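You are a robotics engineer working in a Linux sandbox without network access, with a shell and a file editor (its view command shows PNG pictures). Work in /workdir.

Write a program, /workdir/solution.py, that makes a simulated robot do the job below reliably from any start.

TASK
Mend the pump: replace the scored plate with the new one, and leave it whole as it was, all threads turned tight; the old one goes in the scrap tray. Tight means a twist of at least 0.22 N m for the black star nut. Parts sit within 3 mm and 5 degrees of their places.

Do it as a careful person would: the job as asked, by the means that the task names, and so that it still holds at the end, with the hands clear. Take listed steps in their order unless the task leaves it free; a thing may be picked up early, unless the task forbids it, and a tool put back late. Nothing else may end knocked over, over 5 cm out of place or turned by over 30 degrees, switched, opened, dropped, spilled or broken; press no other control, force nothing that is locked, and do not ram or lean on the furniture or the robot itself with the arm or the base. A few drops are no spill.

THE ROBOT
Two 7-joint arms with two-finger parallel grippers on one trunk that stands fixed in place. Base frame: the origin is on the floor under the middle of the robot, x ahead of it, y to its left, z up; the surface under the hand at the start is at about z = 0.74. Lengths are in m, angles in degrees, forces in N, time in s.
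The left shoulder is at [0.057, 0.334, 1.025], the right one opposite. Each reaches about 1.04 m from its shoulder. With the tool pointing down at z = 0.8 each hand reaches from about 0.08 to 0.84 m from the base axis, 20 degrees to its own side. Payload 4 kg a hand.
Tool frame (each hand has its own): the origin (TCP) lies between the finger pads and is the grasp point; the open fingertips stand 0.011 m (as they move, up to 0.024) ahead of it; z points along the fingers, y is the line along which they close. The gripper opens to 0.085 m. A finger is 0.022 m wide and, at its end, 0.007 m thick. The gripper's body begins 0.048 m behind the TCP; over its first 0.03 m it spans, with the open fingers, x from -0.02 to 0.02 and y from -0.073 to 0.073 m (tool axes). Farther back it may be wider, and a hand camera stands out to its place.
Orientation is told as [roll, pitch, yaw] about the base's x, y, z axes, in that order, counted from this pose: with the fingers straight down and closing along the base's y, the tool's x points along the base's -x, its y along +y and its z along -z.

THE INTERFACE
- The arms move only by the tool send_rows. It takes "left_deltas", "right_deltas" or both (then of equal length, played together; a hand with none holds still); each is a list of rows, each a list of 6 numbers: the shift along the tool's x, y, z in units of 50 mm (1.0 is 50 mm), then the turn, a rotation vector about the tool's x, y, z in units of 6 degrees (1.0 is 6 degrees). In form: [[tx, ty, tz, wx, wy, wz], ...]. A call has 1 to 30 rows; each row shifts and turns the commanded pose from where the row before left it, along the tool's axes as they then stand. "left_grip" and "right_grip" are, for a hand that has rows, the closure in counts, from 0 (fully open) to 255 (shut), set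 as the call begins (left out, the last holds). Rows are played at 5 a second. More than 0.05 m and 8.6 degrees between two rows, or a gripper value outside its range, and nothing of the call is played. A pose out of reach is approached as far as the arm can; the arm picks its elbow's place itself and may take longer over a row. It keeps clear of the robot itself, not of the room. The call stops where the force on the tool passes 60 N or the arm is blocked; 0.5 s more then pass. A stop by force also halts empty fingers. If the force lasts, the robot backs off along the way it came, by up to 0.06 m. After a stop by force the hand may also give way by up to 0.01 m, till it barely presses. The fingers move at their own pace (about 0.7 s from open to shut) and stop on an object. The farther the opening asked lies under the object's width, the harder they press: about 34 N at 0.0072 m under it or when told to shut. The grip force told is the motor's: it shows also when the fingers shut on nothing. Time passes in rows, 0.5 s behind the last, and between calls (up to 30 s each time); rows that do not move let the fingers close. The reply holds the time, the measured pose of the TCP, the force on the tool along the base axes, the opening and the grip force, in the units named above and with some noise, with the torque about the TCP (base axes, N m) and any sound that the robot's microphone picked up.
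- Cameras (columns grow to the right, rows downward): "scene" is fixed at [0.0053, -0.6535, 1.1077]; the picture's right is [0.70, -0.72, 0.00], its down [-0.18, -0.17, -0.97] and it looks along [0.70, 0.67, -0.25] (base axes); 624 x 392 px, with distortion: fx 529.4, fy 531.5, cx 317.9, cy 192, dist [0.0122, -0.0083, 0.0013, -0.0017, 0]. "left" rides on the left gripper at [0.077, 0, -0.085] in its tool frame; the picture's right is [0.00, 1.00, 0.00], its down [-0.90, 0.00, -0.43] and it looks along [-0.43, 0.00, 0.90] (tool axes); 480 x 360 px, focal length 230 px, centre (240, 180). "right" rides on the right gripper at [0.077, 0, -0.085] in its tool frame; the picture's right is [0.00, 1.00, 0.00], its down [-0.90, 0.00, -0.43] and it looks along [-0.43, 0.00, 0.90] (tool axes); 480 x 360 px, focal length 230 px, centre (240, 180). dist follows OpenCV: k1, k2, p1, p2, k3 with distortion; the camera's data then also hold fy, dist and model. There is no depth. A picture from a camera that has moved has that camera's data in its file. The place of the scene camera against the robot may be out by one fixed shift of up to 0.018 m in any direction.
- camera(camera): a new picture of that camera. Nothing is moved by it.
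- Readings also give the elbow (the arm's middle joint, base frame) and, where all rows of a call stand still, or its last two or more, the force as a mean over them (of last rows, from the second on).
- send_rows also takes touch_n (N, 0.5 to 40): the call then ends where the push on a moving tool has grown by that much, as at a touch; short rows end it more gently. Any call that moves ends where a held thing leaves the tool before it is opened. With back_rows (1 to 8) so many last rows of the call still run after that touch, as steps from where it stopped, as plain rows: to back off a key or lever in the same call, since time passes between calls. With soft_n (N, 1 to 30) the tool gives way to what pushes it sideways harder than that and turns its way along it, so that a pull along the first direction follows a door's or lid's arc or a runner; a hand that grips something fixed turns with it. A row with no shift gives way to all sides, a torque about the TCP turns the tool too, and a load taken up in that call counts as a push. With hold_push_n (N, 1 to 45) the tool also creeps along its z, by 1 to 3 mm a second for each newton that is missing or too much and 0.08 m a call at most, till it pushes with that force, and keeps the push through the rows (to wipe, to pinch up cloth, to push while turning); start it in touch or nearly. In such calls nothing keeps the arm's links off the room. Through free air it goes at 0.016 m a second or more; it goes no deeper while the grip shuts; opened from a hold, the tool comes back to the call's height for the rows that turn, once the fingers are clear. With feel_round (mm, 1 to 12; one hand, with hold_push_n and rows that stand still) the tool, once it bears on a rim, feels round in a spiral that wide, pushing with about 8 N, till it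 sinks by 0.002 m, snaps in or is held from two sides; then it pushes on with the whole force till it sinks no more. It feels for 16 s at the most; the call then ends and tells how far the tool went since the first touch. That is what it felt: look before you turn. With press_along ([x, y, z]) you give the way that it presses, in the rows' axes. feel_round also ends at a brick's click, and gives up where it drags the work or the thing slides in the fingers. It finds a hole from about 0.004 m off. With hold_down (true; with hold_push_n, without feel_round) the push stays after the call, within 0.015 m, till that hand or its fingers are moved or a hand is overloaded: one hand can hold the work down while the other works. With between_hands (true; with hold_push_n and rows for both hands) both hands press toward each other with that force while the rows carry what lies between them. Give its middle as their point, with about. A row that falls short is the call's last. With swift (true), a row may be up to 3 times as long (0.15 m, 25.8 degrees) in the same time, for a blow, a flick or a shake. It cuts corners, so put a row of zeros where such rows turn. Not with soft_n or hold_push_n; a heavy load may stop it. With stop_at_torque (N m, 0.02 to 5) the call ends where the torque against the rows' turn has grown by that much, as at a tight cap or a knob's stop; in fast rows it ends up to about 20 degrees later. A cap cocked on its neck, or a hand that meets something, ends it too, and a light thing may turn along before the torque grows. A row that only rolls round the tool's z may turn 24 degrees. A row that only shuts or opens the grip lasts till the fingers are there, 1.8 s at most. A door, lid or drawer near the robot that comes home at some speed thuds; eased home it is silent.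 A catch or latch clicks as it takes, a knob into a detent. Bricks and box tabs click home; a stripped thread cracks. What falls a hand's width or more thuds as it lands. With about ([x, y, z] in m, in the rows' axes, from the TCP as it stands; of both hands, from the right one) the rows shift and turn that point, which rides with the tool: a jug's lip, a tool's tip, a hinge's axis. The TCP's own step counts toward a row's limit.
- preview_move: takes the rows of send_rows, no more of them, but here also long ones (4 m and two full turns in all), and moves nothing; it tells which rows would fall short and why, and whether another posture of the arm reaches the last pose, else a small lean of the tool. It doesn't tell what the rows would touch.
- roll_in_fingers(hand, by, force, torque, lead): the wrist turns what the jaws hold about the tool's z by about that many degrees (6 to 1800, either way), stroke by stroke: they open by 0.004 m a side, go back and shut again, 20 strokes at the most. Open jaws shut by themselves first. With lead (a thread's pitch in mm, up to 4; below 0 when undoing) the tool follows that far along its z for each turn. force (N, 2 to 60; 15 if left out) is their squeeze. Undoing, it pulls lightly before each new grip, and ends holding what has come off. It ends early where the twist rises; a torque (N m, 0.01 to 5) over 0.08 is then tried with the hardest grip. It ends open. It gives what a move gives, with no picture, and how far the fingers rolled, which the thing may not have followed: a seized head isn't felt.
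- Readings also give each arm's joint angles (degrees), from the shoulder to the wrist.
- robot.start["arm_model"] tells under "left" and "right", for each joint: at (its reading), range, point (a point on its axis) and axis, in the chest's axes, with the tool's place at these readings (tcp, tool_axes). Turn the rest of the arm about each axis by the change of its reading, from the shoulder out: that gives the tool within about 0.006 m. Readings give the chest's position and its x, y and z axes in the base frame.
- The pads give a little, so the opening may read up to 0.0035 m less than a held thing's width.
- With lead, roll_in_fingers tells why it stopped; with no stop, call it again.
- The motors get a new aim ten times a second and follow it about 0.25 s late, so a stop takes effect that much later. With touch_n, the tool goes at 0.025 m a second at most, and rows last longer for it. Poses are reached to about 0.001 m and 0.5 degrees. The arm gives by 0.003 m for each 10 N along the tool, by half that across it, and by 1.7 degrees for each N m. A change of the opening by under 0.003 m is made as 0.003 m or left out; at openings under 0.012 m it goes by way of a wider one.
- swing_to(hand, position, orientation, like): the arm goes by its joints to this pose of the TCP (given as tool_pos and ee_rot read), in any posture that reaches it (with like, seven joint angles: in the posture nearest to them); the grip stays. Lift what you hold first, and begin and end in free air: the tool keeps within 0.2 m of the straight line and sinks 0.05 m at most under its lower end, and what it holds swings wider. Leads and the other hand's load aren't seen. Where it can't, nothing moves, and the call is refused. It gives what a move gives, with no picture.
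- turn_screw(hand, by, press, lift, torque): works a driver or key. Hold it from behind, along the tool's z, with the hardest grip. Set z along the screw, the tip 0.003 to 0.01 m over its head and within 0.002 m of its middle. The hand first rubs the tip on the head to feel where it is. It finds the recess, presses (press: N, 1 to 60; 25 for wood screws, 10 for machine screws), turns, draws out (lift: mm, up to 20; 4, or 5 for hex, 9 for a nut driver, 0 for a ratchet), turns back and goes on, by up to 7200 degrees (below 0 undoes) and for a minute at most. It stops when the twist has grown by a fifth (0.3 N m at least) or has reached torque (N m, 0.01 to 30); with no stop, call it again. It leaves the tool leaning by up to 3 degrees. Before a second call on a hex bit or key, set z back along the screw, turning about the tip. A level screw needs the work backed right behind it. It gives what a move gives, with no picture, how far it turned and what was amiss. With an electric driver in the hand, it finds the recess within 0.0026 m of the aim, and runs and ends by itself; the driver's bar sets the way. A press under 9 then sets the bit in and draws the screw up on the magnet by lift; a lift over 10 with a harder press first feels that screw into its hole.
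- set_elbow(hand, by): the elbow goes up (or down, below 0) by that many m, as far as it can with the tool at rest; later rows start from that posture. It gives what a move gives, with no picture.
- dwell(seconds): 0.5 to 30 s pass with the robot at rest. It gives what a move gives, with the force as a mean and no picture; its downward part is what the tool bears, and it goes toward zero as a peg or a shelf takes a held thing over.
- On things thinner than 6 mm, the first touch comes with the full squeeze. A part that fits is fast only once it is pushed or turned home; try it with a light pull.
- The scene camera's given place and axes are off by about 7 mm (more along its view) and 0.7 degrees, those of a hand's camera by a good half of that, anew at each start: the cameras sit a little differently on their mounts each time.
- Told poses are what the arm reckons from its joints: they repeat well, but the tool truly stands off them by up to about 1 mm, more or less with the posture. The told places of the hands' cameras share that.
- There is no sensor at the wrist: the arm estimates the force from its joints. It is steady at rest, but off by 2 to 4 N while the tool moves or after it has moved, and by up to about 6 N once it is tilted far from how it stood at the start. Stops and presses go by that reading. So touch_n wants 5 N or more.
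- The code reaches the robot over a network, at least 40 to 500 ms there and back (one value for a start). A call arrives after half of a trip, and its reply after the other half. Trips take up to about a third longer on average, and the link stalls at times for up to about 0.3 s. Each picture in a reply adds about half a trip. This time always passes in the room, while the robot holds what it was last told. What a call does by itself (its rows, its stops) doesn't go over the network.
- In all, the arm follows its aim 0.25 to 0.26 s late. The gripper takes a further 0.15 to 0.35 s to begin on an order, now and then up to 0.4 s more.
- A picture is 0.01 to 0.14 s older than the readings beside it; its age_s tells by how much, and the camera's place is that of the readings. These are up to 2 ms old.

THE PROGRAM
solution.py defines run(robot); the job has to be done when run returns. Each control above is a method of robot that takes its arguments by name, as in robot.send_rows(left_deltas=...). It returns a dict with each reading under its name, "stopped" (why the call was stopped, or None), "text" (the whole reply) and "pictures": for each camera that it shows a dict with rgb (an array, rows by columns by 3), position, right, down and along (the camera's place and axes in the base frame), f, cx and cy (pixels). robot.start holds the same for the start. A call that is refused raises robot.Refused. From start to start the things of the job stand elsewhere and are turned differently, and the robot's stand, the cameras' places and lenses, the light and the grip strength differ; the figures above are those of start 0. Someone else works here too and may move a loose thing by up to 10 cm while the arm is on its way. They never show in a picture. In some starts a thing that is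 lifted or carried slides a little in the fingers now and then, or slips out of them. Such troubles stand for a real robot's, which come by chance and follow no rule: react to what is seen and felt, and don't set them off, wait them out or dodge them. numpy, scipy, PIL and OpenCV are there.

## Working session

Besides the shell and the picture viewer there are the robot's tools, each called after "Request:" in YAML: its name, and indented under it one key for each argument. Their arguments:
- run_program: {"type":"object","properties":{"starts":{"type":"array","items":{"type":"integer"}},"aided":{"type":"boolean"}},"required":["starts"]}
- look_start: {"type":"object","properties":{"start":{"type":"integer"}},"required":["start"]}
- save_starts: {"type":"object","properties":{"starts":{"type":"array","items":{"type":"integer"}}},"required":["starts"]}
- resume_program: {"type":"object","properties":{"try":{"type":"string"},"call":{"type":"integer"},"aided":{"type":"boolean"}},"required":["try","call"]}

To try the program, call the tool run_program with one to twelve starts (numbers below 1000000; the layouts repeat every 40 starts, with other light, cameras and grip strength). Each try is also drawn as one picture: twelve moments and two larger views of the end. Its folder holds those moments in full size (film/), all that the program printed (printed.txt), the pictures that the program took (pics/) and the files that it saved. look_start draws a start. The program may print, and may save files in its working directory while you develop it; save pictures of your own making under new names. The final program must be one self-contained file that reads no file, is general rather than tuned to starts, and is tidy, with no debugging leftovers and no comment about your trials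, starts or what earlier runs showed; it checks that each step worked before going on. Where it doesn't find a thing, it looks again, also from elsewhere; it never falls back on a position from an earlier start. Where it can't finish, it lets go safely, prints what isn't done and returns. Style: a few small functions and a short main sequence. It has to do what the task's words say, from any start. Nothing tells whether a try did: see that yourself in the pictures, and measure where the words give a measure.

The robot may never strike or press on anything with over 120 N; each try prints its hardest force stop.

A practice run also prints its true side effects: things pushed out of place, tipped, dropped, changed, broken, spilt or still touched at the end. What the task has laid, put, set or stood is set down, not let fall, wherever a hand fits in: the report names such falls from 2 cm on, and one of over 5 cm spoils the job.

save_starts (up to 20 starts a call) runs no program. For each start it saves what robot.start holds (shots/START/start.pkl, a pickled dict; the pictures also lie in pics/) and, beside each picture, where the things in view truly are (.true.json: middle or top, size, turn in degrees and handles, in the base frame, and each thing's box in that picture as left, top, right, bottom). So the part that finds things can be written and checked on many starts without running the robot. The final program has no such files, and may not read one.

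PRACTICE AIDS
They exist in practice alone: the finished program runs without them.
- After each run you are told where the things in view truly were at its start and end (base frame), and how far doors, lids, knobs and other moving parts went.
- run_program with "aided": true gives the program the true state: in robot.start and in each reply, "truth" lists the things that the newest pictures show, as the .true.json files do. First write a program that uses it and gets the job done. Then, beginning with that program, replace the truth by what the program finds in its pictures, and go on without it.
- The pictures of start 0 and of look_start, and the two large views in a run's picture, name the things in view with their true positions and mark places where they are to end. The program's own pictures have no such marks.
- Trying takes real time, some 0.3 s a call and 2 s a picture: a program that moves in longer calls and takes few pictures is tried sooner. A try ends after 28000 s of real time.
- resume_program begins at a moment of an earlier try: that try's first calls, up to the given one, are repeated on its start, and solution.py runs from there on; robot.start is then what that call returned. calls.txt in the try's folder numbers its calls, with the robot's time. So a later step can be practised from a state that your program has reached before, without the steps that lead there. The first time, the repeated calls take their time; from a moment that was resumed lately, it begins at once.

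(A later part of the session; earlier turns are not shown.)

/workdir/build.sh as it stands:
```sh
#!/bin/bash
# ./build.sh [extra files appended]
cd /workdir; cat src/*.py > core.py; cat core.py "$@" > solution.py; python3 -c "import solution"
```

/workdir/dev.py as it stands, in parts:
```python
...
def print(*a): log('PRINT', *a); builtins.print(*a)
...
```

```bash
cd /workdir && cat src/e_*.py
```

```text
# ---------------------------------------------------------------- the bench and what lies on it

PLATE_TOP, HOUSING_TOP, COVER_TOP, NUT_TOP = TABLE + np.array([0.085, 0.103, 0.115, 0.131])
ROTOR_TOP, STUD_TOP, TRAY_FLOOR = TABLE + np.array([0.102, 0.123, 0.004])
# Things as upright boxes: the middle's x and y, half the length and width, and the height.
PUMP_BOXES = [(0.025, 0, 0.102, 0.058, 0.013), (0, 0, 0.066, 0.038, 0.052), (0, 0, 0.062, 0.027, 0.075),
              (0.095, 0, 0.032, 0.02, 0.055), (0, 0, 0.01, 0.05, 0.07),
              (0.05, 0, 0.005, 0.005, 0.123), (-0.05, 0, 0.005, 0.005, 0.123),
              (0.017, 0, 0.006, 0.006, 0.102), (-0.017, 0, 0.006, 0.006, 0.102)]
TRAY_BOXES = [(0, 0, 0.085, 0.055, 0.004), (0, 0.054, 0.085, 0.002, 0.03), (0, -0.054, 0.085, 0.002, 0.03),
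              (0.084, 0, 0.002, 0.055, 0.03), (-0.084, 0, 0.002, 0.055, 0.03)]
# Tool places for a look over the bench, for the left arm: position, yaw and pitch.
STATIONS = [((0.63, 0.06, 1.0), 0, -15), ((0.63, 0.28, 1.0), 0, -15), ((0.47, 0.08, 0.97), 0, 15),
            ((0.47, 0.36, 0.97), 0, 15), ((0.7, 0.2, 0.97), 90, 0), ((0.62, 0.42, 0.97), 60, 0)]
HOVER = 0.04
LOOSE = PLATE_TOP - 0.02  # a part whose top is lower is not on the pump


@dataclass(eq=False)
class Part:
    name: str
    shape: Shape
    warmth: tuple = (-0.55, 0.35)
    least: float = 0.5       # the share of its edges that has to be seen
    pose: np.ndarray = None
    inverted: bool = False   # a nut with its boss up
    tight: bool = True       # a nut that has not been left loose
    home: np.ndarray = None  # its pose in the whole pump
    arm: Arm = None          # the arm that fits it there

    def fit(self, views, guess, slack):
        """Its pose near a guess, and how sure that is by edges and colour: 1 is enough."""
        frame, share = fit_shape(views, self.shape, guess, slack)
        alike = self.warmth[0] < warmth(views[-1], self.shape, frame) < self.warmth[1]
        return frame, alike * share / self.least

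    def boxes(self):
        if self.shape is TRAY:
            return [(level(self.pose), *box) for box in TRAY_BOXES]
        return [(level(self.pose), 0, 0, *self.shape.rim[:, :2].max(axis=0), self.pose[2, 3] - TABLE)]

    def on_pegs(self):
        """Whether it is on the studs or shaft where it belongs."""
        return (self.home is not None and apart(self.pose, self.home) < 0.004 and tilt(self.pose) < 8
                and self.pose[2, 3] > self.home[2, 3] - 0.004 and not self.inverted)

    def seated(self):
        turn = wrap(heading(self.pose) - heading(self.home), self.shape.period)
        return (self.on_pegs() and abs((self.pose - self.home)[2, 3]) < 0.003 and tilt(self.pose) < 5
                and (self.tight if self.shape is NUT else abs(turn) < 5))

    def on_table(self):
        return self.pose[2, 3] < TABLE + self.shape.height + 0.003 and tilt(self.pose) < 4


def turns_of(arm, shape, frame):
    """The like-looking turns of a part's frame, the handiest for an arm first."""
    frames = [frame @ pose(yaw=turn) for turn in np.arange(0, 360, shape.period)]
    return sorted(frames, key=lambda turned: abs(wrap(heading(turned) - 70 * arm.sign)))


def grip_on(shape):
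    """The tool's pose in a part's frame, with the fingertips just above the part's foot."""
    return pose((0, 0, 0.003 - shape.height + fingertip(shape.width))) @ DOWN


def tool_for(arm, shape, frame):
    return turns_of(arm, shape, frame)[0] @ grip_on(shape)


class Bench:
    """What is known of the things on the table, and the moves of the hands among them."""

    def __init__(self, robot):
        self.arms = [Arm(robot, "left"), Arm(robot, "right")]
        self.pump = None
        self.tray = Part("scrap tray", TRAY, (0.7, 4), 0.4)
        self.new_plate = Part("new plate", PLATE)
        self.old_plate = Part("scored plate", PLATE, (0.35, 1.25))
        self.housing = Part("rotor housing", HOUSING)
        self.cover = Part("clear cover", COVER)
        self.rotors = [Part("rotor", ROTOR, (-3, -0.45)) for _ in range(2)]
        self.nuts = [Part("star nut", NUT) for _ in range(2)]

    def others(self, part):
        parts = [self.tray, self.new_plate, self.old_plate, self.housing, self.cover, *self.rotors, *self.nuts]
        return [other for other in parts if other is not part and other.pose is not None]

    def other_arm(self, arm):
        return self.arms[arm is self.arms[0]]

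    def nearest_arm(self, frame):
        return self.arms[int(frame[1, 3] < 0)]

    def reaches(self, arm, frame):
        return (arm.stretch(pose(frame[:3, 3] + [0, 0, 0.03]) @ DOWN) < arm.REACH
                and apart(frame, self.other_arm(arm).rest) > 0.27)

    def boxes(self, part):
        pump = [] if self.pump is None else [(self.pump, *box) for box in PUMP_BOXES]
        return pump + [box for other in self.others(part) for box in other.boxes()]

    def distances(self, points, part):
        """How far points are beside, and how far above, the table and each thing but the part."""
        beside, above = [np.full(len(points), -1.0)], [points[:, 2] - TABLE]
        for frame, x, y, length, width, height in self.boxes(part):
            outside = abs(apply(inv(frame), points)[:, :2] - [x, y]) - [length, width]
            beside.append(norm(np.maximum(outside, 0), axis=1) + np.minimum(outside.max(axis=1), 0))
            above.append(points[:, 2] - TABLE - height)
        return np.array(beside), np.array(above)

    def room(self, points, part):
        """How far each point is from the nearest thing but the part; below 0 inside one."""
        return np.maximum(*self.distances(points, part)).min(axis=0)

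    def elbow_room(self, part, frame):
        """How far a part would be beside the nearest thing, seen from above."""
        return self.distances(apply(frame, part.shape.rim[::3, :3]), part)[0][1:].min()

    def behind_pump(self, points):
        """How far points reach into the space where the leaflet leans."""
        return np.max(points[:, 0] - self.pump[0, 3] - 0.08 - 0.5 * (points[:, 2] - TABLE), initial=0)

    def clear_height(self, points, tool, part):
        """The least height of a tool at which the points that it carries clear everything."""
        beside, above = self.distances(apply(tool, points), part)
        return tool[2, 3] + np.max(0.012 - above[beside < 0.018])

    def route(self, arm, goal):
        """Poses from a hand to a goal, over what is in its way."""
        points = hand_points(arm.gap)
        if arm.part:
            points = np.vstack([points, apply(arm.hold, arm.part.shape.foot[::3, :3])])
        path = arm.line(goal, 0.025)
        places = np.array([tool[:3, 3] for tool in path])
        needed = np.array([self.clear_height(points, tool, arm.part) for tool in path])
        needed[[0, -1]] = np.maximum(needed, places[:, 2])[[0, -1]]
        heights = np.max(needed - 1.2 * norm(places[:, None, :2] - places[:, :2], axis=2), axis=1)
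        heights = np.maximum(heights, min(places[[0, -1], 2]))
        path = [raised(tool, height - tool[2, 3]) for tool, height in zip(path, heights)] + [goal]
        return [arm.tool] + [arm.leaning(tool) for tool in path]

    def travel(self, arm, goal):
        """Take a hand to a goal, once the other hand is out of its way."""
        other = self.other_arm(arm)
        if apart(other.tool, other.rest) > 0.03 and goal is not arm.rest:
            self.travel(other, other.rest)
        arm.point_down()
        arm.tuck_elbow()
        if arm.elbow_out():  # it may only come in once the hand has moved
            arm.follow(self.route(arm, goal)[:8])
        for attempt in range(4):
            arm.tuck_elbow()
            if arm.follow(self.route(arm, goal)):
                arm.rise(0.03)
            elif norm((arm.tool - goal)[:3, 3]) < 0.008:
                return
            elif attempt == 1:
                arm.unwind()
        raise Failed(f"the {arm.side} hand could not get where it had to")

    def views_over(self, arm, tool):
        """Two views for a close look: from a little aside, then from the pose or as near as is safe."""
        arm.open_to(arm.OPEN)
        aside = (arm.shoulder - tool[:3, 3]) * [1, 1, 0]
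        views = []
        for stop in (pose(0.05 * aside / norm(aside) + [0, 0, 0.04]) @ tool, tool):
            lack = self.clear_height(hand_points(arm.OPEN), arm.leaning(stop), None) - stop[2, 3]
            self.travel(arm, raised(stop, max(0, lack)))
            views.append(arm.view())
        return views

    def tour(self, near):
        """Views of the bench, beginning with those closest to a place."""
        first = self.nearest_arm(near)
        for arm in (first, self.other_arm(first)):
            stops = [pose((x, y * arm.sign, z), yaw * arm.sign, pitch) @ DOWN for (x, y, z), yaw, pitch in STATIONS]
            for tool in sorted(stops, key=lambda stop: apart(stop, near)):
                self.travel(arm, tool)
                arm.open_to(arm.OPEN)
                yield arm.view()

    def free_spot(self, part, arms, refused):
        """A roomy place on the table in front of the pump that the given arms reach."""
        front = pose((*self.pump[:2, 3], TABLE + part.shape.height))
        handy = front @ pose((-0.2, 0.14 * np.mean([arm.sign for arm in arms]), 0))
        spots = [front @ pose((x, y, 0), 90)
                 for x in np.arange(-0.29, -0.06, 0.02) for y in np.arange(-0.4, 0.41, 0.02)]
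        spots = [spot for spot in spots if all(self.reaches(arm, raised(spot, 0.1)) for arm in arms)
                 and all(apart(spot, other) > 0.08 for other in refused)]
        return max(spots, key=lambda spot: min(self.elbow_room(part, spot), 0.06) - 0.08 * apart(spot, handy))


# ---------------------------------------------------------------- finding the parts

def unclaimed(bench, part, frame):
    """Whether a part could be at a pose: not where another thing is, and the tray only on the table."""
    if part is bench.tray and (tilt(frame) > 4 or abs(frame[2, 3] - TABLE - TRAY.height) > 0.008):
        return False
    if any(twin.name == part.name and norm((twin.pose - frame)[:3, 3]) < 0.025 for twin in bench.others(part)):
        return False
    return np.median(bench.room(apply(frame, part.shape.core), part)) > 0


def recognise(bench, part, views, guesses):
    """Fit a part to close views from some guesses, and note its pose if it is there."""
    fits = []
    for guess in guesses:
        if tilt(guess) < 8:
            fits.append(part.fit(views, level(guess), LEVEL))
        for seen in (views[-1:], views, views):
            guess, sure = part.fit(seen, guess, FREE)
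        fits.append((guess, 0.88 * sure))
    for frame, sure in sorted(fits, key=lambda fit: -fit[1]):
        loose_slab = part.shape.outline is SLAB and frame[2, 3] < LOOSE
        if sure > 1 and unclaimed(bench, part, frame) and (not loose_slab or slab_kind(views, frame) is part.shape):
            part.pose, part.inverted = frame, part.shape is NUT and shows_boss(views[-1], frame)
            return True
    return False


def look(bench, arm, part, guess, tool=None):
    """Measure a part from close above its grip; tells whether it is near the guess."""
    tool = tool_for(arm, part.shape, level(guess)) if tool is None else tool
    views = bench.views_over(arm, raised(tool, 0.12 if part.shape is TRAY else HOVER))
    return recognise(bench, part, views, [guess, scan(views[-1], part.shape, guess, 0.02)[0][0]])


def inspect(bench, part, place):
    """Look from several sides for a part that lies, leans or stands near a place."""
    arm = bench.nearest_arm(place)
    top = bench.clear_height(edge(star(0.04))[:, :3], place, part) + 0.025
    middle, rise = (*place[:2, 3], (TABLE + top) / 2), (top - TABLE) / 2
    for yaw in (60, 0, 120, 180, 240):
        tool = pose((*place[:2, 3], top + 0.06), yaw * arm.sign) @ DOWN @ pose((0.04, 0, 0))
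        if yaw > 120 and bench.behind_pump(apply(tool, hand_points(arm.OPEN))):
            continue
        views = bench.views_over(arm, tool)
        for slopes in ((0, 15), (30, 45, 65, 90)):
            found = [scan(views[-1], part.shape, plane, max(0.045, rise))[0] for slope in slopes
                     for plane in leaning_planes(middle, slope, views[-1].eye, 0.045, rise)]
            found = [frame for frame, _ in sorted(found, key=lambda hit: -hit[1]) if unclaimed(bench, part, frame)]
            if recognise(bench, part, views, found[:25]):
                return True
    return False


def sightings(view, part, top):
    """Where a view shows something like a part, level with its top at a height; the likeliest first."""
    fits = [part.fit([view], guess, FLAT) for guess, _ in scan(view, part.shape, view.facing(top), 0.3, 8)]
    return [frame for frame, sure in sorted(fits, key=lambda fit: -fit[1]) if sure > 1.15]


def flat_on_table(bench, view, part):
    return [frame for frame in sightings(view, part, TABLE + part.shape.height)
            if on_table(view, part.shape, frame) and unclaimed(bench, part, frame) and frame[0, 3] < 0.9]


def strangers(bench, view, part):
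    """Places where a view shows something on the table that no known thing explains."""
    known = np.zeros(view.rgb.shape[:2], np.uint8)
    for frame, x, y, length, width, height in bench.boxes(part):
        corners = apply(frame, [(x + a * length, y + b * width, 0) for a, b in product((-1, 1), (-1, 1))])
        corners = np.vstack([corners * [1, 1, 0] + [0, 0, z] for z in (TABLE, TABLE + height)])
        cv2.fillConvexPoly(known, cv2.convexHull(view.project(corners).astype(np.int32)), 1)
    rays = np.dstack([*(np.indices(known.shape)[::-1] - view.centre[:, None, None]) / view.focal, np.ones(known.shape)])
    rays = rays @ view.eye[:3, :3].T
    ground = view.eye[:3, 3] + rays * (TABLE + 0.012 - view.eye[2, 3]) / np.minimum(rays[..., 2:], -0.1)
    odd = ~view.is_table(cv2.blur(view.rgb, (3, 3))) & (cv2.dilate(known, np.ones((7, 7))) == 0) | ~view.shows(ground)
    count, labels = cv2.connectedComponents(cv2.morphologyEx(odd.astype(np.uint8), cv2.MORPH_OPEN, np.ones((3, 3))))
    patches = [ground[labels == label] for label in range(1, count)]
    return [pose(patch.mean(axis=0)) for patch in patches
            if 50 < len(patch) and view.shows(patch).all() and patch[:, 0].max() < 0.88]


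def follow_knocked(bench, view, part):
    """Keep track of the other parts on the table, which a falling one may have pushed."""
    for other in bench.others(part):
        in_view = view.shows(apply(other.pose, 1.5 * other.shape.rim[:, :3])).all()
        if other.on_table() and in_view and other.fit([view], other.pose, FLAT)[1] < 1:
            near = [frame for frame in flat_on_table(bench, view, other) if apart(frame, other.pose) < 0.12
                    and (other.shape.outline is not SLAB or slab_kind([view], frame) is other.shape)]
            other.pose = near[0] if near else other.pose


def hiding_places(bench, part):
    """Places on the pump, in the tray and on other parts, where a fallen part is hard to make out."""
    places = [bench.pump @ pose((x, 0, 0)) for x in (0, -0.05, 0.05, 0.11)]
    return places + [other.pose @ pose((x, 0, 0)) for other in bench.others(part) if other.pose[2, 3] < LOOSE
                     for x in ((-0.04, 0.04) if other is bench.tray else (0,))]


def nearest(places, near, count):
    """Some distinct places, the nearest first."""
    chosen = []
    for place in sorted(places, key=lambda place: apart(place, near)):
        if all(apart(place, other) > 0.03 for other in chosen):
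            chosen.append(place)
    return chosen[:count]


def search(bench, part, near):
    """Find a part: a nut on its stud, flat on the table, or else in any pose wherever it could have fallen."""
    if part.shape is NUT and apart(near, part.home) < 0.05 and look(bench, part.arm, part, raised(part.home, 0.004)):
        return
    seen = []
    for view in bench.tour(near):
        follow_knocked(bench, view, part)
        if any(look(bench, bench.nearest_arm(frame), part, frame) for frame in flat_on_table(bench, view, part)[:2]):
            return
        seen += strangers(bench, view, part)
    hidden = nearest(hiding_places(bench, part), near, 12)
    likely = [place for place in hidden if apart(place, near) < 0.035]
    if not any(inspect(bench, part, place) for place in likely + nearest(seen, near, 6) + hidden[len(likely):]):
        raise Failed(f"the {part.name} was not found")


def find(bench, part, arm):
    """Make sure where a part is."""
    if not look(bench, arm, part, part.pose):
        search(bench, part, part.pose)


def measure_pump(bench, guesses):
    """Find the pump's pose by a close look at both nuts; gives the arm that looked."""
    def between(a, b):
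        return pose((a + b)[:3, 3] / 2, np.degrees(np.arctan2(*(a - b)[1::-1, 3])))
    middle = between(*sorted(guesses, key=lambda guess: guess[1, 3]))
    arm = bench.arms[0] if bench.reaches(bench.arms[0], middle) else bench.nearest_arm(middle)
    views = bench.views_over(arm, raised(turns_of(arm, PLATE, middle)[0], 0.045) @ DOWN)
    fits = [bench.nuts[0].fit(views, scan(views[-1], NUT, guess, 0.012)[0][0], LEVEL) for guess in guesses]
    frames = sorted((frame for frame, sure in fits if sure > 1), key=lambda frame: frame[1, 3])
    if len(frames) == 2 and abs(apart(*frames) - 0.1) < 0.002:
        bench.pump = between(*frames)
        for nut, frame in zip(bench.nuts, frames):
            nut.pose = nut.home = frame
            nut.arm = arm if bench.reaches(arm, raised(frame, 0.01)) else bench.nearest_arm(frame)
        return arm


def find_pump(bench):
    for view in bench.tour(pose((0.65, 0.05, 0))):
        for pair in combinations(sightings(view, bench.nuts[0], NUT_TOP), 2):
            arm = abs(apart(*pair) - 0.1) < 0.006 and measure_pump(bench, pair)
            if arm:
                return arm
    raise Failed("the pump was not found")


def survey(bench):
    """Learn how the cameras sit, and where everything is."""
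    for arm in bench.arms:
        for spot in (arm.rest, pose((0, -0.15 * arm.sign, 0)) @ arm.rest):
            bench.travel(arm, spot)
            if arm.calibrate():
                break
        else:
            raise Failed(f"the {arm.side} camera does not show the fingers")
    arm = find_pump(bench)
    for part, top in ((bench.old_plate, PLATE_TOP), (bench.housing, HOUSING_TOP), (bench.cover, COVER_TOP)):
        part.pose = part.home = raised(bench.pump, top - NUT_TOP)
        part.arm = arm
    bench.new_plate.home, bench.new_plate.arm = bench.old_plate.home, arm
    search(bench, bench.new_plate, pose((0, 0.2, 0)) @ bench.pump)
    search(bench, bench.tray, pose((0, -0.3, 0)) @ bench.pump)


def find_rotors(bench):
    """Look at the bared rotors, and put first the one that has room for the jaws."""
    arm = bench.housing.arm
    for height in (0.045, 0.07):
        views = bench.views_over(arm, raised(tool_for(arm, COVER, bench.cover.home), height))
        for rotor, along in zip(bench.rotors, (0.017, -0.017)):
            guess, _ = scan(views[-1], ROTOR, bench.pump @ pose((along, 0, ROTOR_TOP - NUT_TOP)), 0.004)[0]
            frame, sure = rotor.fit(views, guess, LEVEL)
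            if sure > 1:
                rotor.pose, rotor.home, rotor.arm = frame, frame, arm
        if all(rotor.arm for rotor in bench.rotors):
            bench.rotors.sort(key=lambda rotor: abs(wrap(heading(rotor.pose) - heading(bench.pump), 90)))
            return
    raise Failed("a rotor was not found on its shaft")
```

```bash
cd /workdir && cat src/f_*.py; cat dev.py
```

```text
# ---------------------------------------------------------------- handling the parts

TIGHT = 0.4  # N m at the wrist
TIPPED = 10  # a part that leans more in the fingers is set down and gripped anew


def over_pegs(part, frame):
    """How far above a pose on the pump a part is free of its studs or shaft."""
    pegs = ROTOR_TOP if part.shape is ROTOR else STUD_TOP
    return max(0, pegs + part.shape.height - frame[2, 3])


def plan_grip(bench, arm, part):
    """The grip and opening that leave the most room round the hand, and that room."""
    shape = part.shape
    if part.on_pegs():
        return tool_for(arm, shape, part.pose), shape.width + (0.008 if shape is ROTOR else 0.014), 1
    shifts = np.arange(-0.04, 0.041, 0.01) if shape.outline is SLAB else [0]
    options = []
    for (rank, frame), shift, lift, spare in product(enumerate(turns_of(arm, shape, part.pose)), shifts,
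                                                     (0, shape.boss or 0.003), (0.016, 0.008)):
        tool = arm.leaning(frame @ pose((shift, 0, lift)) @ grip_on(shape))
        hand = hand_points(shape.width + spare)
        points = apply(tool, np.vstack([hand, hand - [0, 0, 0.02]]))
        beside, above = bench.distances(points, part)
        room = np.maximum(beside, 3 * above + 0.003).min()
        twisted = abs(wrap(heading(frame) - 120 * arm.sign)) > 145
        merit = (min(room, 0.008) - 0.05 * abs(shift) - 0.5 * lift + 0.1 * spare - 0.0002 * rank
                 - 0.1 * bench.behind_pump(points) - twisted)
        options.append((merit, tool, shape.width + spare, room))
    return max(options, key=lambda option: option[0])[1:]


def way_out(bench, part):
    """The shift along the table that frees a part best, and tips it if it is on edge."""
    rim, normal = apply(part.pose, part.shape.rim[::3, :3]), part.pose[:2, 2]

    def merit(way):
        squeeze = min(bench.room(rim + share * way, part).min() for share in (0.25, 0.5, 0.75, 1))
        return (min(bench.elbow_room(part, pose(way) @ part.pose), 0.03) + 3 * min(squeeze + 0.002, 0)
                + min(abs(way[:2] @ normal), 0.05) * abs(way[:2] @ normal) / norm(way)
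                - 0.05 * norm(way) - 0.3 * bench.behind_pump(rim + way))

    ways = product(range(0, 360, 15), (0.025, 0.05, 0.08, 0.12))
    return max((apply(pose(yaw=turn), (length, 0, 0)) for turn, length in ways), key=merit)


def drag(bench, arm, part):
    """With the shut fingertips, press on a part and draw it into the open, or push it off its edge."""
    way, hand = way_out(bench, part), hand_points(0)
    top = apply(part.pose, part.shape.rim[:, :3])[:, 2].max()
    tip, stroke, press = apply(part.pose, part.shape.core).mean(axis=0) - [0, 0, 0.005], way, {"hold_push_n": 8}
    run_up = np.append(tip[:2], top - 0.007) - 0.03 * way / norm(way)
    if tilt(part.pose) > 80 and bench.room(run_up + hand * [1, 1, -1] + [0, 0, fingertip(0)], part).min() > 0.003:
        tip, stroke, press = run_up, 0.06 * way / norm(way), {}

    def merit(tool):
        points = apply(tool, hand) + [0, 0, 0.015]
        room = bench.room(np.vstack([points, points + stroke]), part).min()
        return min(room, 0.01) - 0.1 * bench.behind_pump(points)

    tool = max((pose(tip + [0, 0, fingertip(0)], yaw * arm.sign) @ DOWN for yaw in range(0, 241, 15)), key=merit)
    above = raised(tool, top + 0.025 - tip[2])
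    arm.open_to(0)
    bench.travel(arm, raised(above, max(0, bench.clear_height(hand, above, part) - above[2, 3])))
    arm.feel_to(tool, 6)
    arm.move(arm.leaning(pose(stroke) @ arm.tool), 0.005, **press)
    part.pose = pose(way) @ part.pose


def roll(arm, **options):
    arm.reply = arm.robot.roll_in_fingers(hand=arm.side, **options)
    return arm.reply["stopped"] or ""


def comes_away(arm, pull):
    """Whether what the jaws grip follows a short pull; if not, the hand goes back."""
    grip, pulled = arm.tool, raised(arm.tool, pull)
    arm.follow([grip, pulled], still=5)
    if (arm.tool - grip)[2, 3] > 0.003:
        return True
    arm.follow([pulled, grip])
    return False


def undo(arm, nut):
    """Unscrew a nut, unless a light pull shows that it only rests on its stud."""
    was_seated, nut.tight = nut.seated(), False
    if not was_seated:
        arm.open_to(0)
        if comes_away(arm, 0.005):
            return
    if not any("come off" in roll(arm, by=-1800, lead=-1, force=30) for _ in range(5)):
        raise Lost("it did not come off its stud")


def start_thread(arm):
    """Press the held nut on its stud, turn it back and then on; tells whether it has caught."""
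    back = 80 + 48 * arm.sign  # as the wrist's range allows
    for turn in (-back, 176):
        arm.send([[0, 0, 0, 0, 0, np.sign(turn) * 8 / 6]] * (abs(turn) // 8), hold_push_n=6, soft_n=4)
    return not comes_away(arm, 0.011)  # half of this only takes the push off


def tighten(arm, nut):
    """Screw a started nut down with a fresh grip on its axis, and try it a second time."""
    arm.let_go(0.048)
    arm.rise(0.008)
    arm.move(pose(nut.home[:3, 3] + [0, 0, 0.0055], heading(arm.tool @ DOWN)) @ grip_on(NUT))
    reached = 0
    for _ in range(6):
        if reached < 2:
            reached += "torque" in roll(arm, by=1800, lead=1, force=20, torque=TIGHT)
    nut.tight = reached > 0
    arm.back_off(HOVER)


def pick(bench, arm, part, tool, gap):
    """Close on a part, undo it if it is a nut on its stud, and lift it clear."""
    arm.open_to(gap)
    bench.travel(arm, tool @ pose((0, 0, -HOVER)))
    if arm.feel_to(tool @ pose((0, 0, -0.02)), still=1) > 0.003 or arm.feel_to(tool) > 0.003:
        raise Lost("the fingers met something")
    hold = inv(arm.tool) @ part.pose
    hold = hold @ pose(yaw=-round(wrap(heading(DOWN @ hold)) / part.shape.period) * part.shape.period)
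    if part.shape is NUT and part.on_pegs():
        undo(arm, part)
    if not arm.shut_on(part, hold):
        raise Lost("the jaws missed it")
    on_pump = apart(part.pose, bench.pump) < 0.07 and part.pose[2, 3] > PLATE_TOP - 0.005
    arm.rise(0.004 + on_pump * over_pegs(part, arm.tool @ hold), 0.005)
    arm.rise(0.015 if on_pump else 0.03)


def turn_over(bench, giver):
    """Pass a nut to the other hand, face to face, which turns it over; gives the hand that has it."""
    part, taker = giver.part, bench.other_arm(giver)
    middle = pose((0.44, bench.pump[1, 3] - 0.16, 0.87))  # there the left elbow stays clear of the wall
    taker.open_to(0.052)
    for arm, side in ((giver, 0.02), (taker, 0.08)):
        upright = pose(yaw=40 + 40 * arm.sign) @ DOWN
        arm.follow(bench.route(arm, middle @ pose((0, 0.2 * arm.sign, 0)) @ upright))
        arm.move(middle @ pose((0, side * arm.sign, 0), roll=-90 * arm.sign) @ upright, still=2)
    if tilt(inv(giver.tool) @ taker.tool) < 3:
        top = apply(giver.tool @ giver.hold, (0, 0, NUT.boss - NUT.height))
        grip = pose(top - taker.tool[:3, 3]) @ taker.tool @ inv(DOWN) @ grip_on(NUT)
        taker.move(grip @ pose((0, 0, -0.025)), 0.01, still=2)
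        taker.feel_to(grip)
        if taker.shut_on(part, inv(grip_on(NUT))):
            giver.let_go(0.052)
            part.inverted = False
    holder = taker if taker.part else giver
    bench.other_arm(holder).back_off(HOVER)
    return holder


def fetch(bench, part, arm):
    """Take a part from wherever it is, with the given arm if that reaches; gives the arm that has it."""
    arm = arm if part.on_pegs() or bench.reaches(arm, part.pose) else bench.nearest_arm(part.pose)
    for _ in range(3 * (tilt(part.pose) < 45)):
        thought = part.pose
        seen = look(bench, arm, part, thought, level(plan_grip(bench, arm, part)[0] @ DOWN) @ DOWN)
        if not seen and (part.on_table() or not inspect(bench, part, thought)):
            raise Lost("it is not where it was")
        if norm((part.pose - thought)[:3, 3]) < 0.008:
            break
    tool, gap, room = plan_grip(bench, arm, part)
    if room < 0.002 or tilt(part.pose) > 45:
        drag(bench, arm, part)
        raise Lost("it had to be moved for a grip")
    pick(bench, arm, part, tool, gap)
    return arm


def holds_squarely(arm):
    off = arm.hold @ grip_on(arm.part.shape)
    return abs(off[0, 3]) < 0.012 and abs(off[2, 3]) < 0.0025 and tilt(off) < 3


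def fit_held(view, part, thought):
    guess, _ = scan(view, part.shape, thought, 0.012)[0]
    turn = heading(inv(thought) @ guess)
    guess = guess @ pose(yaw=wrap(turn, part.shape.period) - turn)
    return max((part.fit([view], start, HELD) for start in (thought, guess)), key=lambda fit: fit[1])


def look_in_hand(arm):
    """Measure how the held part sits between the fingers, where it may have slid down or tipped."""
    view = arm.view()
    frame, sure = fit_held(view, arm.part, arm.tool @ arm.hold)
    if sure < 1.3:
        slides = [pose((0, 0, sink), pitch=tip) for sink in (0, 0.005, 0.01) for tip in range(-30, 31, 10)]
        frame, sure = max((fit_held(view, arm.part, arm.tool @ slide @ arm.hold) for slide in slides),
                          key=lambda fit: fit[1])
    if sure > 1.2:
        arm.hold = inv(arm.tool) @ frame


def carry_over(bench, arm, goal, height):
    """Bring the held part over a goal; gives the like-looking goal that suits the arm."""
    goal = turns_of(arm, arm.part.shape, goal)[0]
    bench.travel(arm, raised(goal, height) @ inv(arm.hold))
    look_in_hand(arm)
    return goal


def lower(arm, goal, stages=()):
    """Lower the held part onto a goal, settling at some heights; gives how far it stays above."""
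    tool = goal @ inv(arm.hold)
    if all(arm.feel_to(raised(tool, height), still=2) < 0.003 for height in stages):
        arm.feel_to(raised(tool, -0.015), 6)
    return (arm.tool @ arm.hold - goal)[2, 3]


def release(arm):
    arm.let_go(arm.part.shape.width + 0.009)
    arm.back_off(HOVER)


def park(bench, arm, takers):
    """Set the held part down on the table, where the takers reach it."""
    part, refused = arm.part, []
    while len(refused) < 4:
        spot = carry_over(bench, arm, bench.free_spot(part, takers, refused), 0.035)
        if lower(arm, spot) < 0.007 + 0.01 * len(refused):  # an early touch everywhere means that it hangs low
            release(arm)
            part.pose = pose((*part.pose[:2, 3], spot[2, 3]), heading(part.pose))
            return
        refused.append(spot)
        arm.rise(0.03)
    raise Failed("no free place was found on the table")


def lay_in_tray(bench, arm):
    tray = level(bench.tray.pose)
    goal = carry_over(bench, arm, raised(tray, TRAY_FLOOR + PLATE.height - tray[2, 3]), 0.06)
    if tilt(arm.hold) < TIPPED and lower(arm, goal) < 0.014:
        release(arm)
    else:
        arm.rise(0.06)


def seat(bench, arm):
    """Fit the held part in its place on the pump and look at it there, or else lift it off again."""
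    part = arm.part
    free = over_pegs(part, part.home)
    allowed, tries = (0.0073, 1) if part.shape is NUT else (0.0025, 4)
    goal = carry_over(bench, arm, part.home, free + 0.015)
    if tilt(arm.hold) > TIPPED:
        return
    above = lower(arm, goal, free + np.array([0.008, 0.004, 0.002]))
    for _ in range(tries):
        if above > allowed:
            arm.send([[0.0] * 6] * 5, hold_push_n=10, feel_round=2.5)
            above = (arm.tool @ arm.hold - goal)[2, 3]
    if not (start_thread(arm) if part.shape is NUT else above <= allowed):
        arm.rise(max(0, free - above) + 0.015, 0.005)
        return
    if part.shape is NUT:
        tighten(arm, part)
    else:
        release(arm)
    part.pose = goal
    find(bench, part, arm)


def handle(bench, part, arm, deliver, done):
    """Fetch a part and deliver it with an arm, by way of the table if need be, until that is done."""
    for _ in range(12):
        try:
            holder = fetch(bench, part, arm)
            if part.inverted:
                holder = turn_over(bench, holder)
            elif deliver and holder is arm and holds_squarely(arm):
                deliver(bench, arm)
            if holder.part:
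                park(bench, holder, [holder, arm])
        except Lost as trouble:
            print(f"Looking for the {part.name} again: {trouble}.")
            for hand in bench.arms:
                if apart(hand.tool, hand.rest) > 0.03:
                    hand.back_off(HOVER)
            search(bench, part, part.pose)
        if done():
            return
    raise Failed(f"the {part.name} could not be put in its place")


# ---------------------------------------------------------------- the job

def take_off(bench, part):
    handle(bench, part, part.arm, None, part.on_table)


def put_on(bench, part):
    handle(bench, part, part.arm, seat, part.seated)


def in_tray(bench, plate):
    """Look at the tray; tells whether the plate lies in it."""
    arm = bench.nearest_arm(bench.tray.pose)
    was_near = apart(plate.pose, bench.tray.pose) < 0.12
    find(bench, bench.tray, arm)
    if was_near:
        find(bench, plate, arm)
    corners = apply(inv(bench.tray.pose) @ plate.pose, PLATE.rim[:, :3])
    return (abs(corners[:, :2]) < [0.086, 0.056]).all() and corners[:, 2].max() < -0.005


def scrap(bench, plate):
    arm = bench.nearest_arm(bench.tray.pose)
    if not bench.reaches(arm, plate.pose):
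        handle(bench, plate, plate.arm, lambda bench, holder: park(bench, holder, bench.arms), plate.on_table)
    handle(bench, plate, arm, lay_in_tray, lambda: in_tray(bench, plate))


def clear_hands(bench):
    """Set down what is still held, and take both hands away."""
    for arm in sorted(bench.arms, key=lambda arm: -apart(arm.tool, arm.rest)):
        try:
            if arm.part:
                park(bench, arm, [arm])
            bench.travel(arm, arm.rest)
        except (Failed, Lost, arm.robot.Refused) as trouble:
            print(f"The {arm.side} hand is not clear: {trouble}.")


def run(robot):
    bench = Bench(robot)
    try:
        survey(bench)
        for part in (*bench.nuts, bench.cover, bench.housing):
            take_off(bench, part)
        find_rotors(bench)
        for rotor in bench.rotors:
            take_off(bench, rotor)
        scrap(bench, bench.old_plate)
        for part in (bench.new_plate, *bench.rotors[::-1], bench.housing, bench.cover, *bench.nuts):
            put_on(bench, part)
        if not in_tray(bench, bench.old_plate):
            scrap(bench, bench.old_plate)
        print("The pump is mended.")
    except (Failed, robot.Refused) as trouble:
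        print(f"Not done: {trouble}.")
    finally:
        clear_hands(bench)


# ======================= DEV WRAPPER (not in the final program) =======================
import pickle, functools, traceback, builtins
np.set_printoptions(suppress=True, precision=1, linewidth=250)
DEV = dict(n=0, truth=None, clock=0, depth=0, tag='', calls=0, stops='', ev=[])
LOG = open('log.txt', 'w')
def log(*a): builtins.print(f"[{DEV['clock']:.0f} c{DEV['calls']}]" + ' ' * DEV['depth'], *a, file=LOG, flush=True)
def print(*a): log('PRINT', *a); builtins.print(*a)
def fmt(T): return 'None' if T is None else f"{T[:3,3]*1e3} y{heading(T):.1f} t{tilt(T):.1f}"
KEY = {'scrap tray': 'scrap tray', 'new plate': 'new plate', 'scored plate': 'scored plate', 'rotor housing': 'steel', 'clear cover': 'clear', 'rotor': 'blue rotor', 'star nut': 'nut'}
def vs_truth(part, T):
    c = [t for t in DEV['truth'] or [] if KEY[part.name] in t['name'] and 'centre' in t]
    if not c or T is None: return ''
    t = min(c, key=lambda t: norm(np.array(t['centre']) - T[:3, 3]))
    return f"err{(T[:3,3]-np.array(t['centre'])-[0,0,part.shape.height/2])*1e3}" + (f" TRUETILT {t['tilt']}" if t['tilt'] else '')
class Spy:
    def __init__(s, r): s._r = r; s.start = r.start; s.Refused = r.Refused
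    def __getattr__(s, name):
        f = getattr(s._r, name)
        def g(**kw):
            rep = f(**kw); DEV['calls'] += 1
            DEV['clock'] = rep.get('clock', DEV['clock'])
            if rep.get('truth'): DEV['truth'] = rep['truth']
            extra = {k: v for k, v in rep.items() if not k.startswith(('left', 'right', 'chest', 'text', 'truth', 'pictures', 'clock', 'stops so', 'hardest')) and v}
            if rep.get('stops so far', DEV['stops']) != DEV['stops']: DEV['stops'] = rep['stops so far']; log('  ** FORCE STOP', DEV['stops'])
            quiet = list(extra) == ['stopped'] and 'changed by as much' in extra['stopped']
            if (extra and name != 'camera' and not quiet) or name == 'set_elbow': log('  *', name, {k: v for k, v in kw.items() if 'deltas' not in k}, extra)
            return rep
        return g
def trace(owner, name, before=None, after=None):
    f = getattr(owner, name) if owner else globals()[name]
    @functools.wraps(f)
    def g(*a, **k):
        if before: log(name, before(*a, **k)); DEV['depth'] += 1
        try:
            r = f(*a, **k)
        except (Lost, Failed) as e:
            if not getattr(e, 'told', 0): log('!!', name, repr(e)); e.told = 1
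            raise
        finally:
            if before: DEV['depth'] -= 1
        if after:
            m = after(r, *a, **k)
            if m is not None: log('>', name, m)
        return r
    if owner: setattr(owner, name, g)
    else: globals()[name] = g
_view = Arm.view
def view(arm):
    v = _view(arm); DEV['n'] += 1; v.n = DEV['n']
    pickle.dump(dict(rgb=v.rgb.astype(np.uint8), f=v.focal, tool=v.tool, mount=arm.mount, gap=v.gap, truth=DEV['truth'], side=arm.side, hold=arm.hold if arm.part else None, part=arm.part and arm.part.name, tag=DEV['tag']), open(f"v{v.n:03d}.pkl", 'wb'))
    return v
Arm.view = view
_fs = fit_shape
def fit_shape(views, shape, frame, slack):
    r = _fs(views, shape, frame, slack); DEV['fit'] = r; return r
def _m(r, part, views, guess, slack):
    DEV.setdefault('sures', []).append(round(float(r[1]), 2))
trace(Part, 'fit', after=_m)
trace(Arm, 'calibrate', after=lambda r, a: f"{a.side} {r} {(a.mount-MOUNT)[:3,3]*1e3} {Rotation.from_matrix((a.mount@inv(MOUNT))[:3,:3]).as_rotvec(degrees=True)}")
trace(None, 'fit_mount', after=lambda r, s: f"share {r[1]:.2f}")
trace(None, 'search', lambda b, p, n: p.name, lambda r, b, p, n: f"{fmt(p.pose)} inv{int(p.inverted)} {vs_truth(p, p.pose)}")
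trace(None, 'inspect', lambda b, p, pl: f"{p.name} {fmt(pl)}", lambda r, b, p, pl: r)
trace(None, 'look', after=lambda r, b, a, p, g, t=None: f"{a.side} {p.name} {r} v{DEV['n']} {fmt(p.pose if r else g)} inv{int(p.inverted)} sure {DEV['ev']} {vs_truth(p, p.pose if r else g)}")
_rec = recognise
def recognise(*a):
    DEV['sures'] = []; r = _rec(*a); DEV['ev'] = np.round(DEV['sures'][:8], 2).tolist(); return r
def _tv(r, b, a, g):
    e = a.reading('elbow'); q = a.reading('joint angles')
    if abs(e[1]) > 0.53 or abs(q[[0, 2, 4]]).max() > 165: return f"ELBOW {a.side} {e*1e3} q{q.round()} at {fmt(a.tool)}"
trace(Bench, 'travel', after=_tv)
trace(Arm, 'unwind', lambda a: f"{a.side} {a.reading('joint angles')}", lambda r, a: f"{a.reading('joint angles')}")
trace(None, 'measure_pump', after=lambda r, b, g: f"{r and r.side} {fmt(b.pump)} {DEV['sures'][-2:]}")
trace(None, 'find_rotors', after=lambda r, b: f"{[fmt(r.pose) for r in b.rotors]} {DEV['sures'][-2:]}")
trace(None, 'handle', lambda b, p, a, d, done: f"{p.name} {a.side} {d and d.__name__}")
trace(None, 'fetch')
trace(None, 'drag', lambda b, a, p: f"{a.side} {fmt(p.pose)}", lambda r, b, a, p: fmt(p.pose))
trace(None, 'turn_over', lambda b, a: a.side, lambda r, b, a: r.side)
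trace(None, 'pick', lambda b, a, p, t, g: f"{a.side} grip {(inv(p.pose)@t)[:3,3]*1e3} y{heading(t@DOWN):.0f} open {g*1e3:.0f}", lambda r, b, a, p, t, g: f"gap {a.gap*1e3:.1f}")
trace(None, 'look_in_hand', after=lambda r, a: f"v{DEV['n']} {DEV['sures'][-2:]} gap {a.gap*1e3:.1f} {fmt(DOWN @ a.hold)}")
trace(None, 'lower', after=lambda r, a, g, *f: f"above {r*1e3:.1f} off {(a.tool@a.hold-g)[:2,3]*1e3} yaw {wrap(heading(a.tool@a.hold)-heading(g)):.1f} F {a.reading('wrist_force')}")
trace(None, 'park', after=lambda r, b, a, t: fmt(a.tool))
trace(None, 'strangers', after=lambda r, b, v, p: f"v{v.n} {[(f[:2,3]*1e3).round().tolist() for f in r]}")
_run = run
def run(robot):
    try: _run(Spy(robot))
    except Exception: log(traceback.format_exc()); builtins.print(traceback.format_exc()[-400:])
    log('END')
def _st(a): return f"z{a.tool[2,3]*1e3:.1f} xy{a.tool[:2,3]*1e3} rot{a.reading('ee_rot')} F{a.reading('wrist_force')} gap{a.gap*1e3:.1f} q7 {a.reading('joint angles')[6]:.0f}"
trace(None, 'start_thread', lambda a: f"{a.side} {_st(a)}", lambda r, a: f"CAUGHT {r} {_st(a)}")
trace(None, 'comes_away', lambda a, p: _st(a))
trace(None, 'roll', after=lambda r, a, **k: _st(a))
_follow = Arm.follow
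def follow(a, path, still=0, **o):
    r = _follow(a, path, still, **o)
    if still == 5: log('PULLED', _st(a))
    return r
Arm.follow = follow
```

```bash
cd /workdir && tail -30 runs/059_start22/log.txt | cut -c1-220; tail -22 runs/059_start22/calls.txt | cut -c1-200; ls runs | tail -5
```

```text
[1421 c550]    * roll_in_fingers {'hand': 'left', 'by': 1800, 'lead': 1, 'force': 20, 'torque': 0.4} {'stopped': 'the twist at the wrist rose to the torque asked for', 'fingers rolled': 552.0, 'strokes': 6}
[1421 c550]  > roll z879.9 xy[639.7 -30.5] rot[ -0.1   0.  119.7] F[ 0.6  0.3 -1.5] gap49.9 q7 27
[1433 c551]    * roll_in_fingers {'hand': 'left', 'by': 1800, 'lead': 1, 'force': 20, 'torque': 0.4} {'stopped': 'the twist at the wrist rose to the torque asked for', 'fingers rolled': 1.0, 'strokes': 2}
[1433 c551]  > roll z880.1 xy[639.8 -30.8] rot[ -0.1   0.  113.7] F[ 2.8  0.  -0.4] gap48.0 q7 33
[1442 c559]  > look left star nut True v92 [640.6 -29.9 871.1] y71.1 t0.0 inv0 sure [1.77, 1.83, 1.79, 1.79, 1.79, 1.81, 1.79, 1.79] err[0.6 0.1 0.1]
[1442 c559] handle star nut left seat
[1451 c566]  > look left star nut True v94 [430.6  61.  756.4] y91.2 t0.0 inv0 sure [1.91, 1.93, 1.91, 1.91, 1.91, 1.95, 1.91, 1.91] err[0.6 0.  0.4]
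[1451 c566]  INJECT tip star nut 8
[1451 c566]  pick left grip [ 3.1  0.  10.1] y91 open 48
[1461 c573]  > pick gap 32.9
[1466 c577]  > look_in_hand v95 [1.64, 1.83] gap 32.9 [ -2.6   0.  -10.2] y0.3 t7.5
[1471 c581]    * send_rows {'touch_n': 6} {'stopped': "stopped in row 2 (left hand): the force on the tool changed by as much as was asked; the commanded pose now lies on the row's line, as far along as the tool got", 's
[1471 c581]  > lower above 5.8 off [ 0.3 -0.2] yaw 0.0 F [ 1.1  0.1 -4.4]
[1471 c581]  start_thread left z887.7 xy[642.2  73.4] rot[-0.2  7.4 59.6] F[ 1.1  0.1 -4.4] gap31.9 q7 93
[1481 c583]   comes_away z886.1 xy[644.1  71.1] rot[-3.   6.7 11.6] F[ 6.6 -3.3  2.6] gap32.4 q7 137
[1483 c584]    PULLED z886.1 xy[644.1  71.1] rot[-3.1  6.8 11.3] F[ 11.1  -6.1 -11.3] gap32.4 q7 137
[1483 c585]  > start_thread CAUGHT True z886.1 xy[644.1  71.1] rot[-3.1  6.7 11.3] F[ 7.3 -2.7  2.6] gap32.4 q7 137
[1548 c589]    * roll_in_fingers {'hand': 'left', 'by': 1800, 'lead': 1, 'force': 20, 'torque': 0.4} {'fingers rolled': 750.0, 'strokes': 5}
[1548 c589]  > roll z883.8 xy[639.9  69.5] rot[ -0.4  -0.4 -18.8] F[ 1.8 -0.7 -0.7] gap48.0 q7 159
[1610 c590]    * roll_in_fingers {'hand': 'left', 'by': 1800, 'lead': 1, 'force': 20, 'torque': 0.4} {'fingers rolled': 720.0, 'strokes': 5}
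[1610 c590]  > roll z882.0 xy[640.5  69.3] rot[ -0.3  -0.6 -19. ] F[ 0.2 -0.2 -1.8] gap48.0 q7 159
[1690 c591]    * roll_in_fingers {'hand': 'left', 'by': 1800, 'lead': 1, 'force': 20, 'torque': 0.4} {'stopped': 'the twist at the wrist rose to the torque asked for', 'fingers rolled': 644.0, 'strokes': 7}
[1690 c591]  > roll z879.4 xy[639.7  69.7] rot[  0.5   0.5 155.8] F[ 2.8 -0.1 -0.5] gap48.0 q7 0
[1702 c592]    * roll_in_fingers {'hand': 'left', 'by': 1800, 'lead': 1, 'force': 20, 'torque': 0.4} {'stopped': 'the twist at the wrist rose to the torque asked for', 'fingers rolled': 1.0, 'strokes': 2}
[1702 c592]  > roll z879.7 xy[639.8  69.6] rot[  0.2   0.4 153.4] F[ 2.3  0.7 -0.4] gap48.0 q7 2
[1712 c600]  > look left star nut True v97 [640.5  69.9 871.7] y51.0 t0.0 inv0 sure [1.79, 1.87, 1.79, 1.79, 1.77, 1.84, 1.77, 1.77] err[ 0.5 -0.1  0.7]
[1725 c608] > look right scrap tray True v99 [ 666.9 -257.3  768.7] y63.3 t0.0 inv0 sure [2.15, 2.43, 2.43, 2.43, 2.36, 2.44, 2.43, 2.43] err[ 0.9 -2.3 -1.3]
[1731 c615] > look right scored plate True v101 [ 668.1 -257.5  755. ] y-116.6 t0.0 inv0 sure [1.99, 2.0, 2.0, 2.0, 1.99, 2.0, 2.0, 2.0] err[ 0.1 -0.5  1. ]
[1731 c615] PRINT The pump is mended.
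[1737 c617] END
596 1709.2 s send_rows
597 1709.2 s camera
598 1710.9 s send_rows
599 1711.9 s send_rows
600 1712.0 s camera
601 1712.9 s send_rows
602 1717.6 s send_rows
603 1721.4 s send_rows
604 1722.4 s send_rows
605 1722.5 s camera
606 1724.1 s send_rows
607 1725.1 s send_rows
608 1725.2 s camera
609 1726.3 s send_rows
610 1727.7 s send_rows
611 1728.7 s send_rows
612 1728.8 s camera
613 1730.4 s send_rows
614 1731.4 s send_rows
615 1731.5 s camera
616 1735.7 s send_rows
617 1736.9 s send_rows
059_start23
059_start24
059_start26
059_start29
059_start32
```

```bash
cd /workdir && cat > solution.py <<'EOF'
def run(robot):
    for tq in (0.3, 0.4):
        r = robot.roll_in_fingers(hand="left", by=200, lead=1, force=20, torque=tq)
        print(tq, r["stopped"], r.get("fingers rolled"), r.get("heard"))
        t = robot.camera(camera="left").get("truth") or []
        print([(x["name"], x.get("yaw"), x.get("centre")) for x in t if "nut" in x["name"]])
EOF
```

```text
(no output)
```

Request:
resume_program:
  try: "059_start22"
  call: 592
  aided: true

```text
start 22: the program ran to its end; ended at 1727 s after 4 calls; force stops 0; side effects: none; picture: runs/060_start22/film.png
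truly, at the start (base frame, m): new plate middle [0.522, 0.238, 0.745], turned 78.0 degrees; blue rotor middle [0.64, 0.037, 0.834], turned -90.0 degrees; blue rotor middle [0.64, 0.003, 0.834], turned -45.0 degrees; steel rotor housing middle [0.64, 0.02, 0.834], turned -90.0 degrees; clear pump cover middle [0.64, 0.02, 0.849], turned -90.0 degrees; black star nut middle [0.64, 0.07, 0.863], turned -90.0 degrees; black star nut middle [0.64, -0.03, 0.863], turned -90.0 degrees; scored plate middle [0.64, 0.02, 0.82], turned -90.0 degrees; pump scrap top [0.666, -0.255, 0.744], turned -117.0 degrees; scrap tray middle [0.666, -0.255, 0.755], turned -117.0 degrees; batter pump leaflet middle [0.867, 0.103, 0.873], turned -85.0 degrees
truly, at the end (base frame, m): new plate middle [0.64, 0.02, 0.82], turned 90.0 degrees; blue rotor middle [0.64, 0.037, 0.834], turned -90.0 degrees; blue rotor middle [0.64, 0.003, 0.834], turned -45.0 degrees; steel rotor housing middle [0.64, 0.021, 0.834], turned -90.0 degrees; clear pump cover middle [0.64, 0.021, 0.849], turned -90.0 degrees; black star nut middle [0.64, 0.07, 0.863], turned 77.0 degrees; black star nut middle [0.64, -0.03, 0.863], turned 41.0 degrees; scored plate middle [0.668, -0.257, 0.749], turned -117.0 degrees; pump scrap top [0.666, -0.255, 0.744], turned -117.0 degrees; batter pump leaflet middle [0.867, 0.103, 0.873], turned -85.0 degrees; scrap tray middle [0.666, -0.255, 0.755], turned -117.0 degrees
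0.3 the twist at the wrist rose to the torque asked for 0.0 None
[('black star nut', 80.0, [0.64, 0.07, 0.863]), ('black star nut', 41.0, [0.64, -0.03, 0.863])]
0.4 the twist at the wrist rose to the torque asked for 1.0 None
[('black star nut', 77.0, [0.64, 0.07, 0.863]), ('black star nut', 41.0, [0.64, -0.03, 0.863])]
```

```bash
cd /workdir && ./build.sh && awk 'length>120' solution.py | wc -l && wc -l solution.py && grep -n -i -E "truth|pickle|open\(|DEV|debug|start [0-9]|run [0-9]" solution.py; python3 -m pyflakes solution.py 2>&1 | head; cp solution.py old/solution_run061.py
```

```text
0
1238 solution.py
python3.13: No module named pyflakes
```

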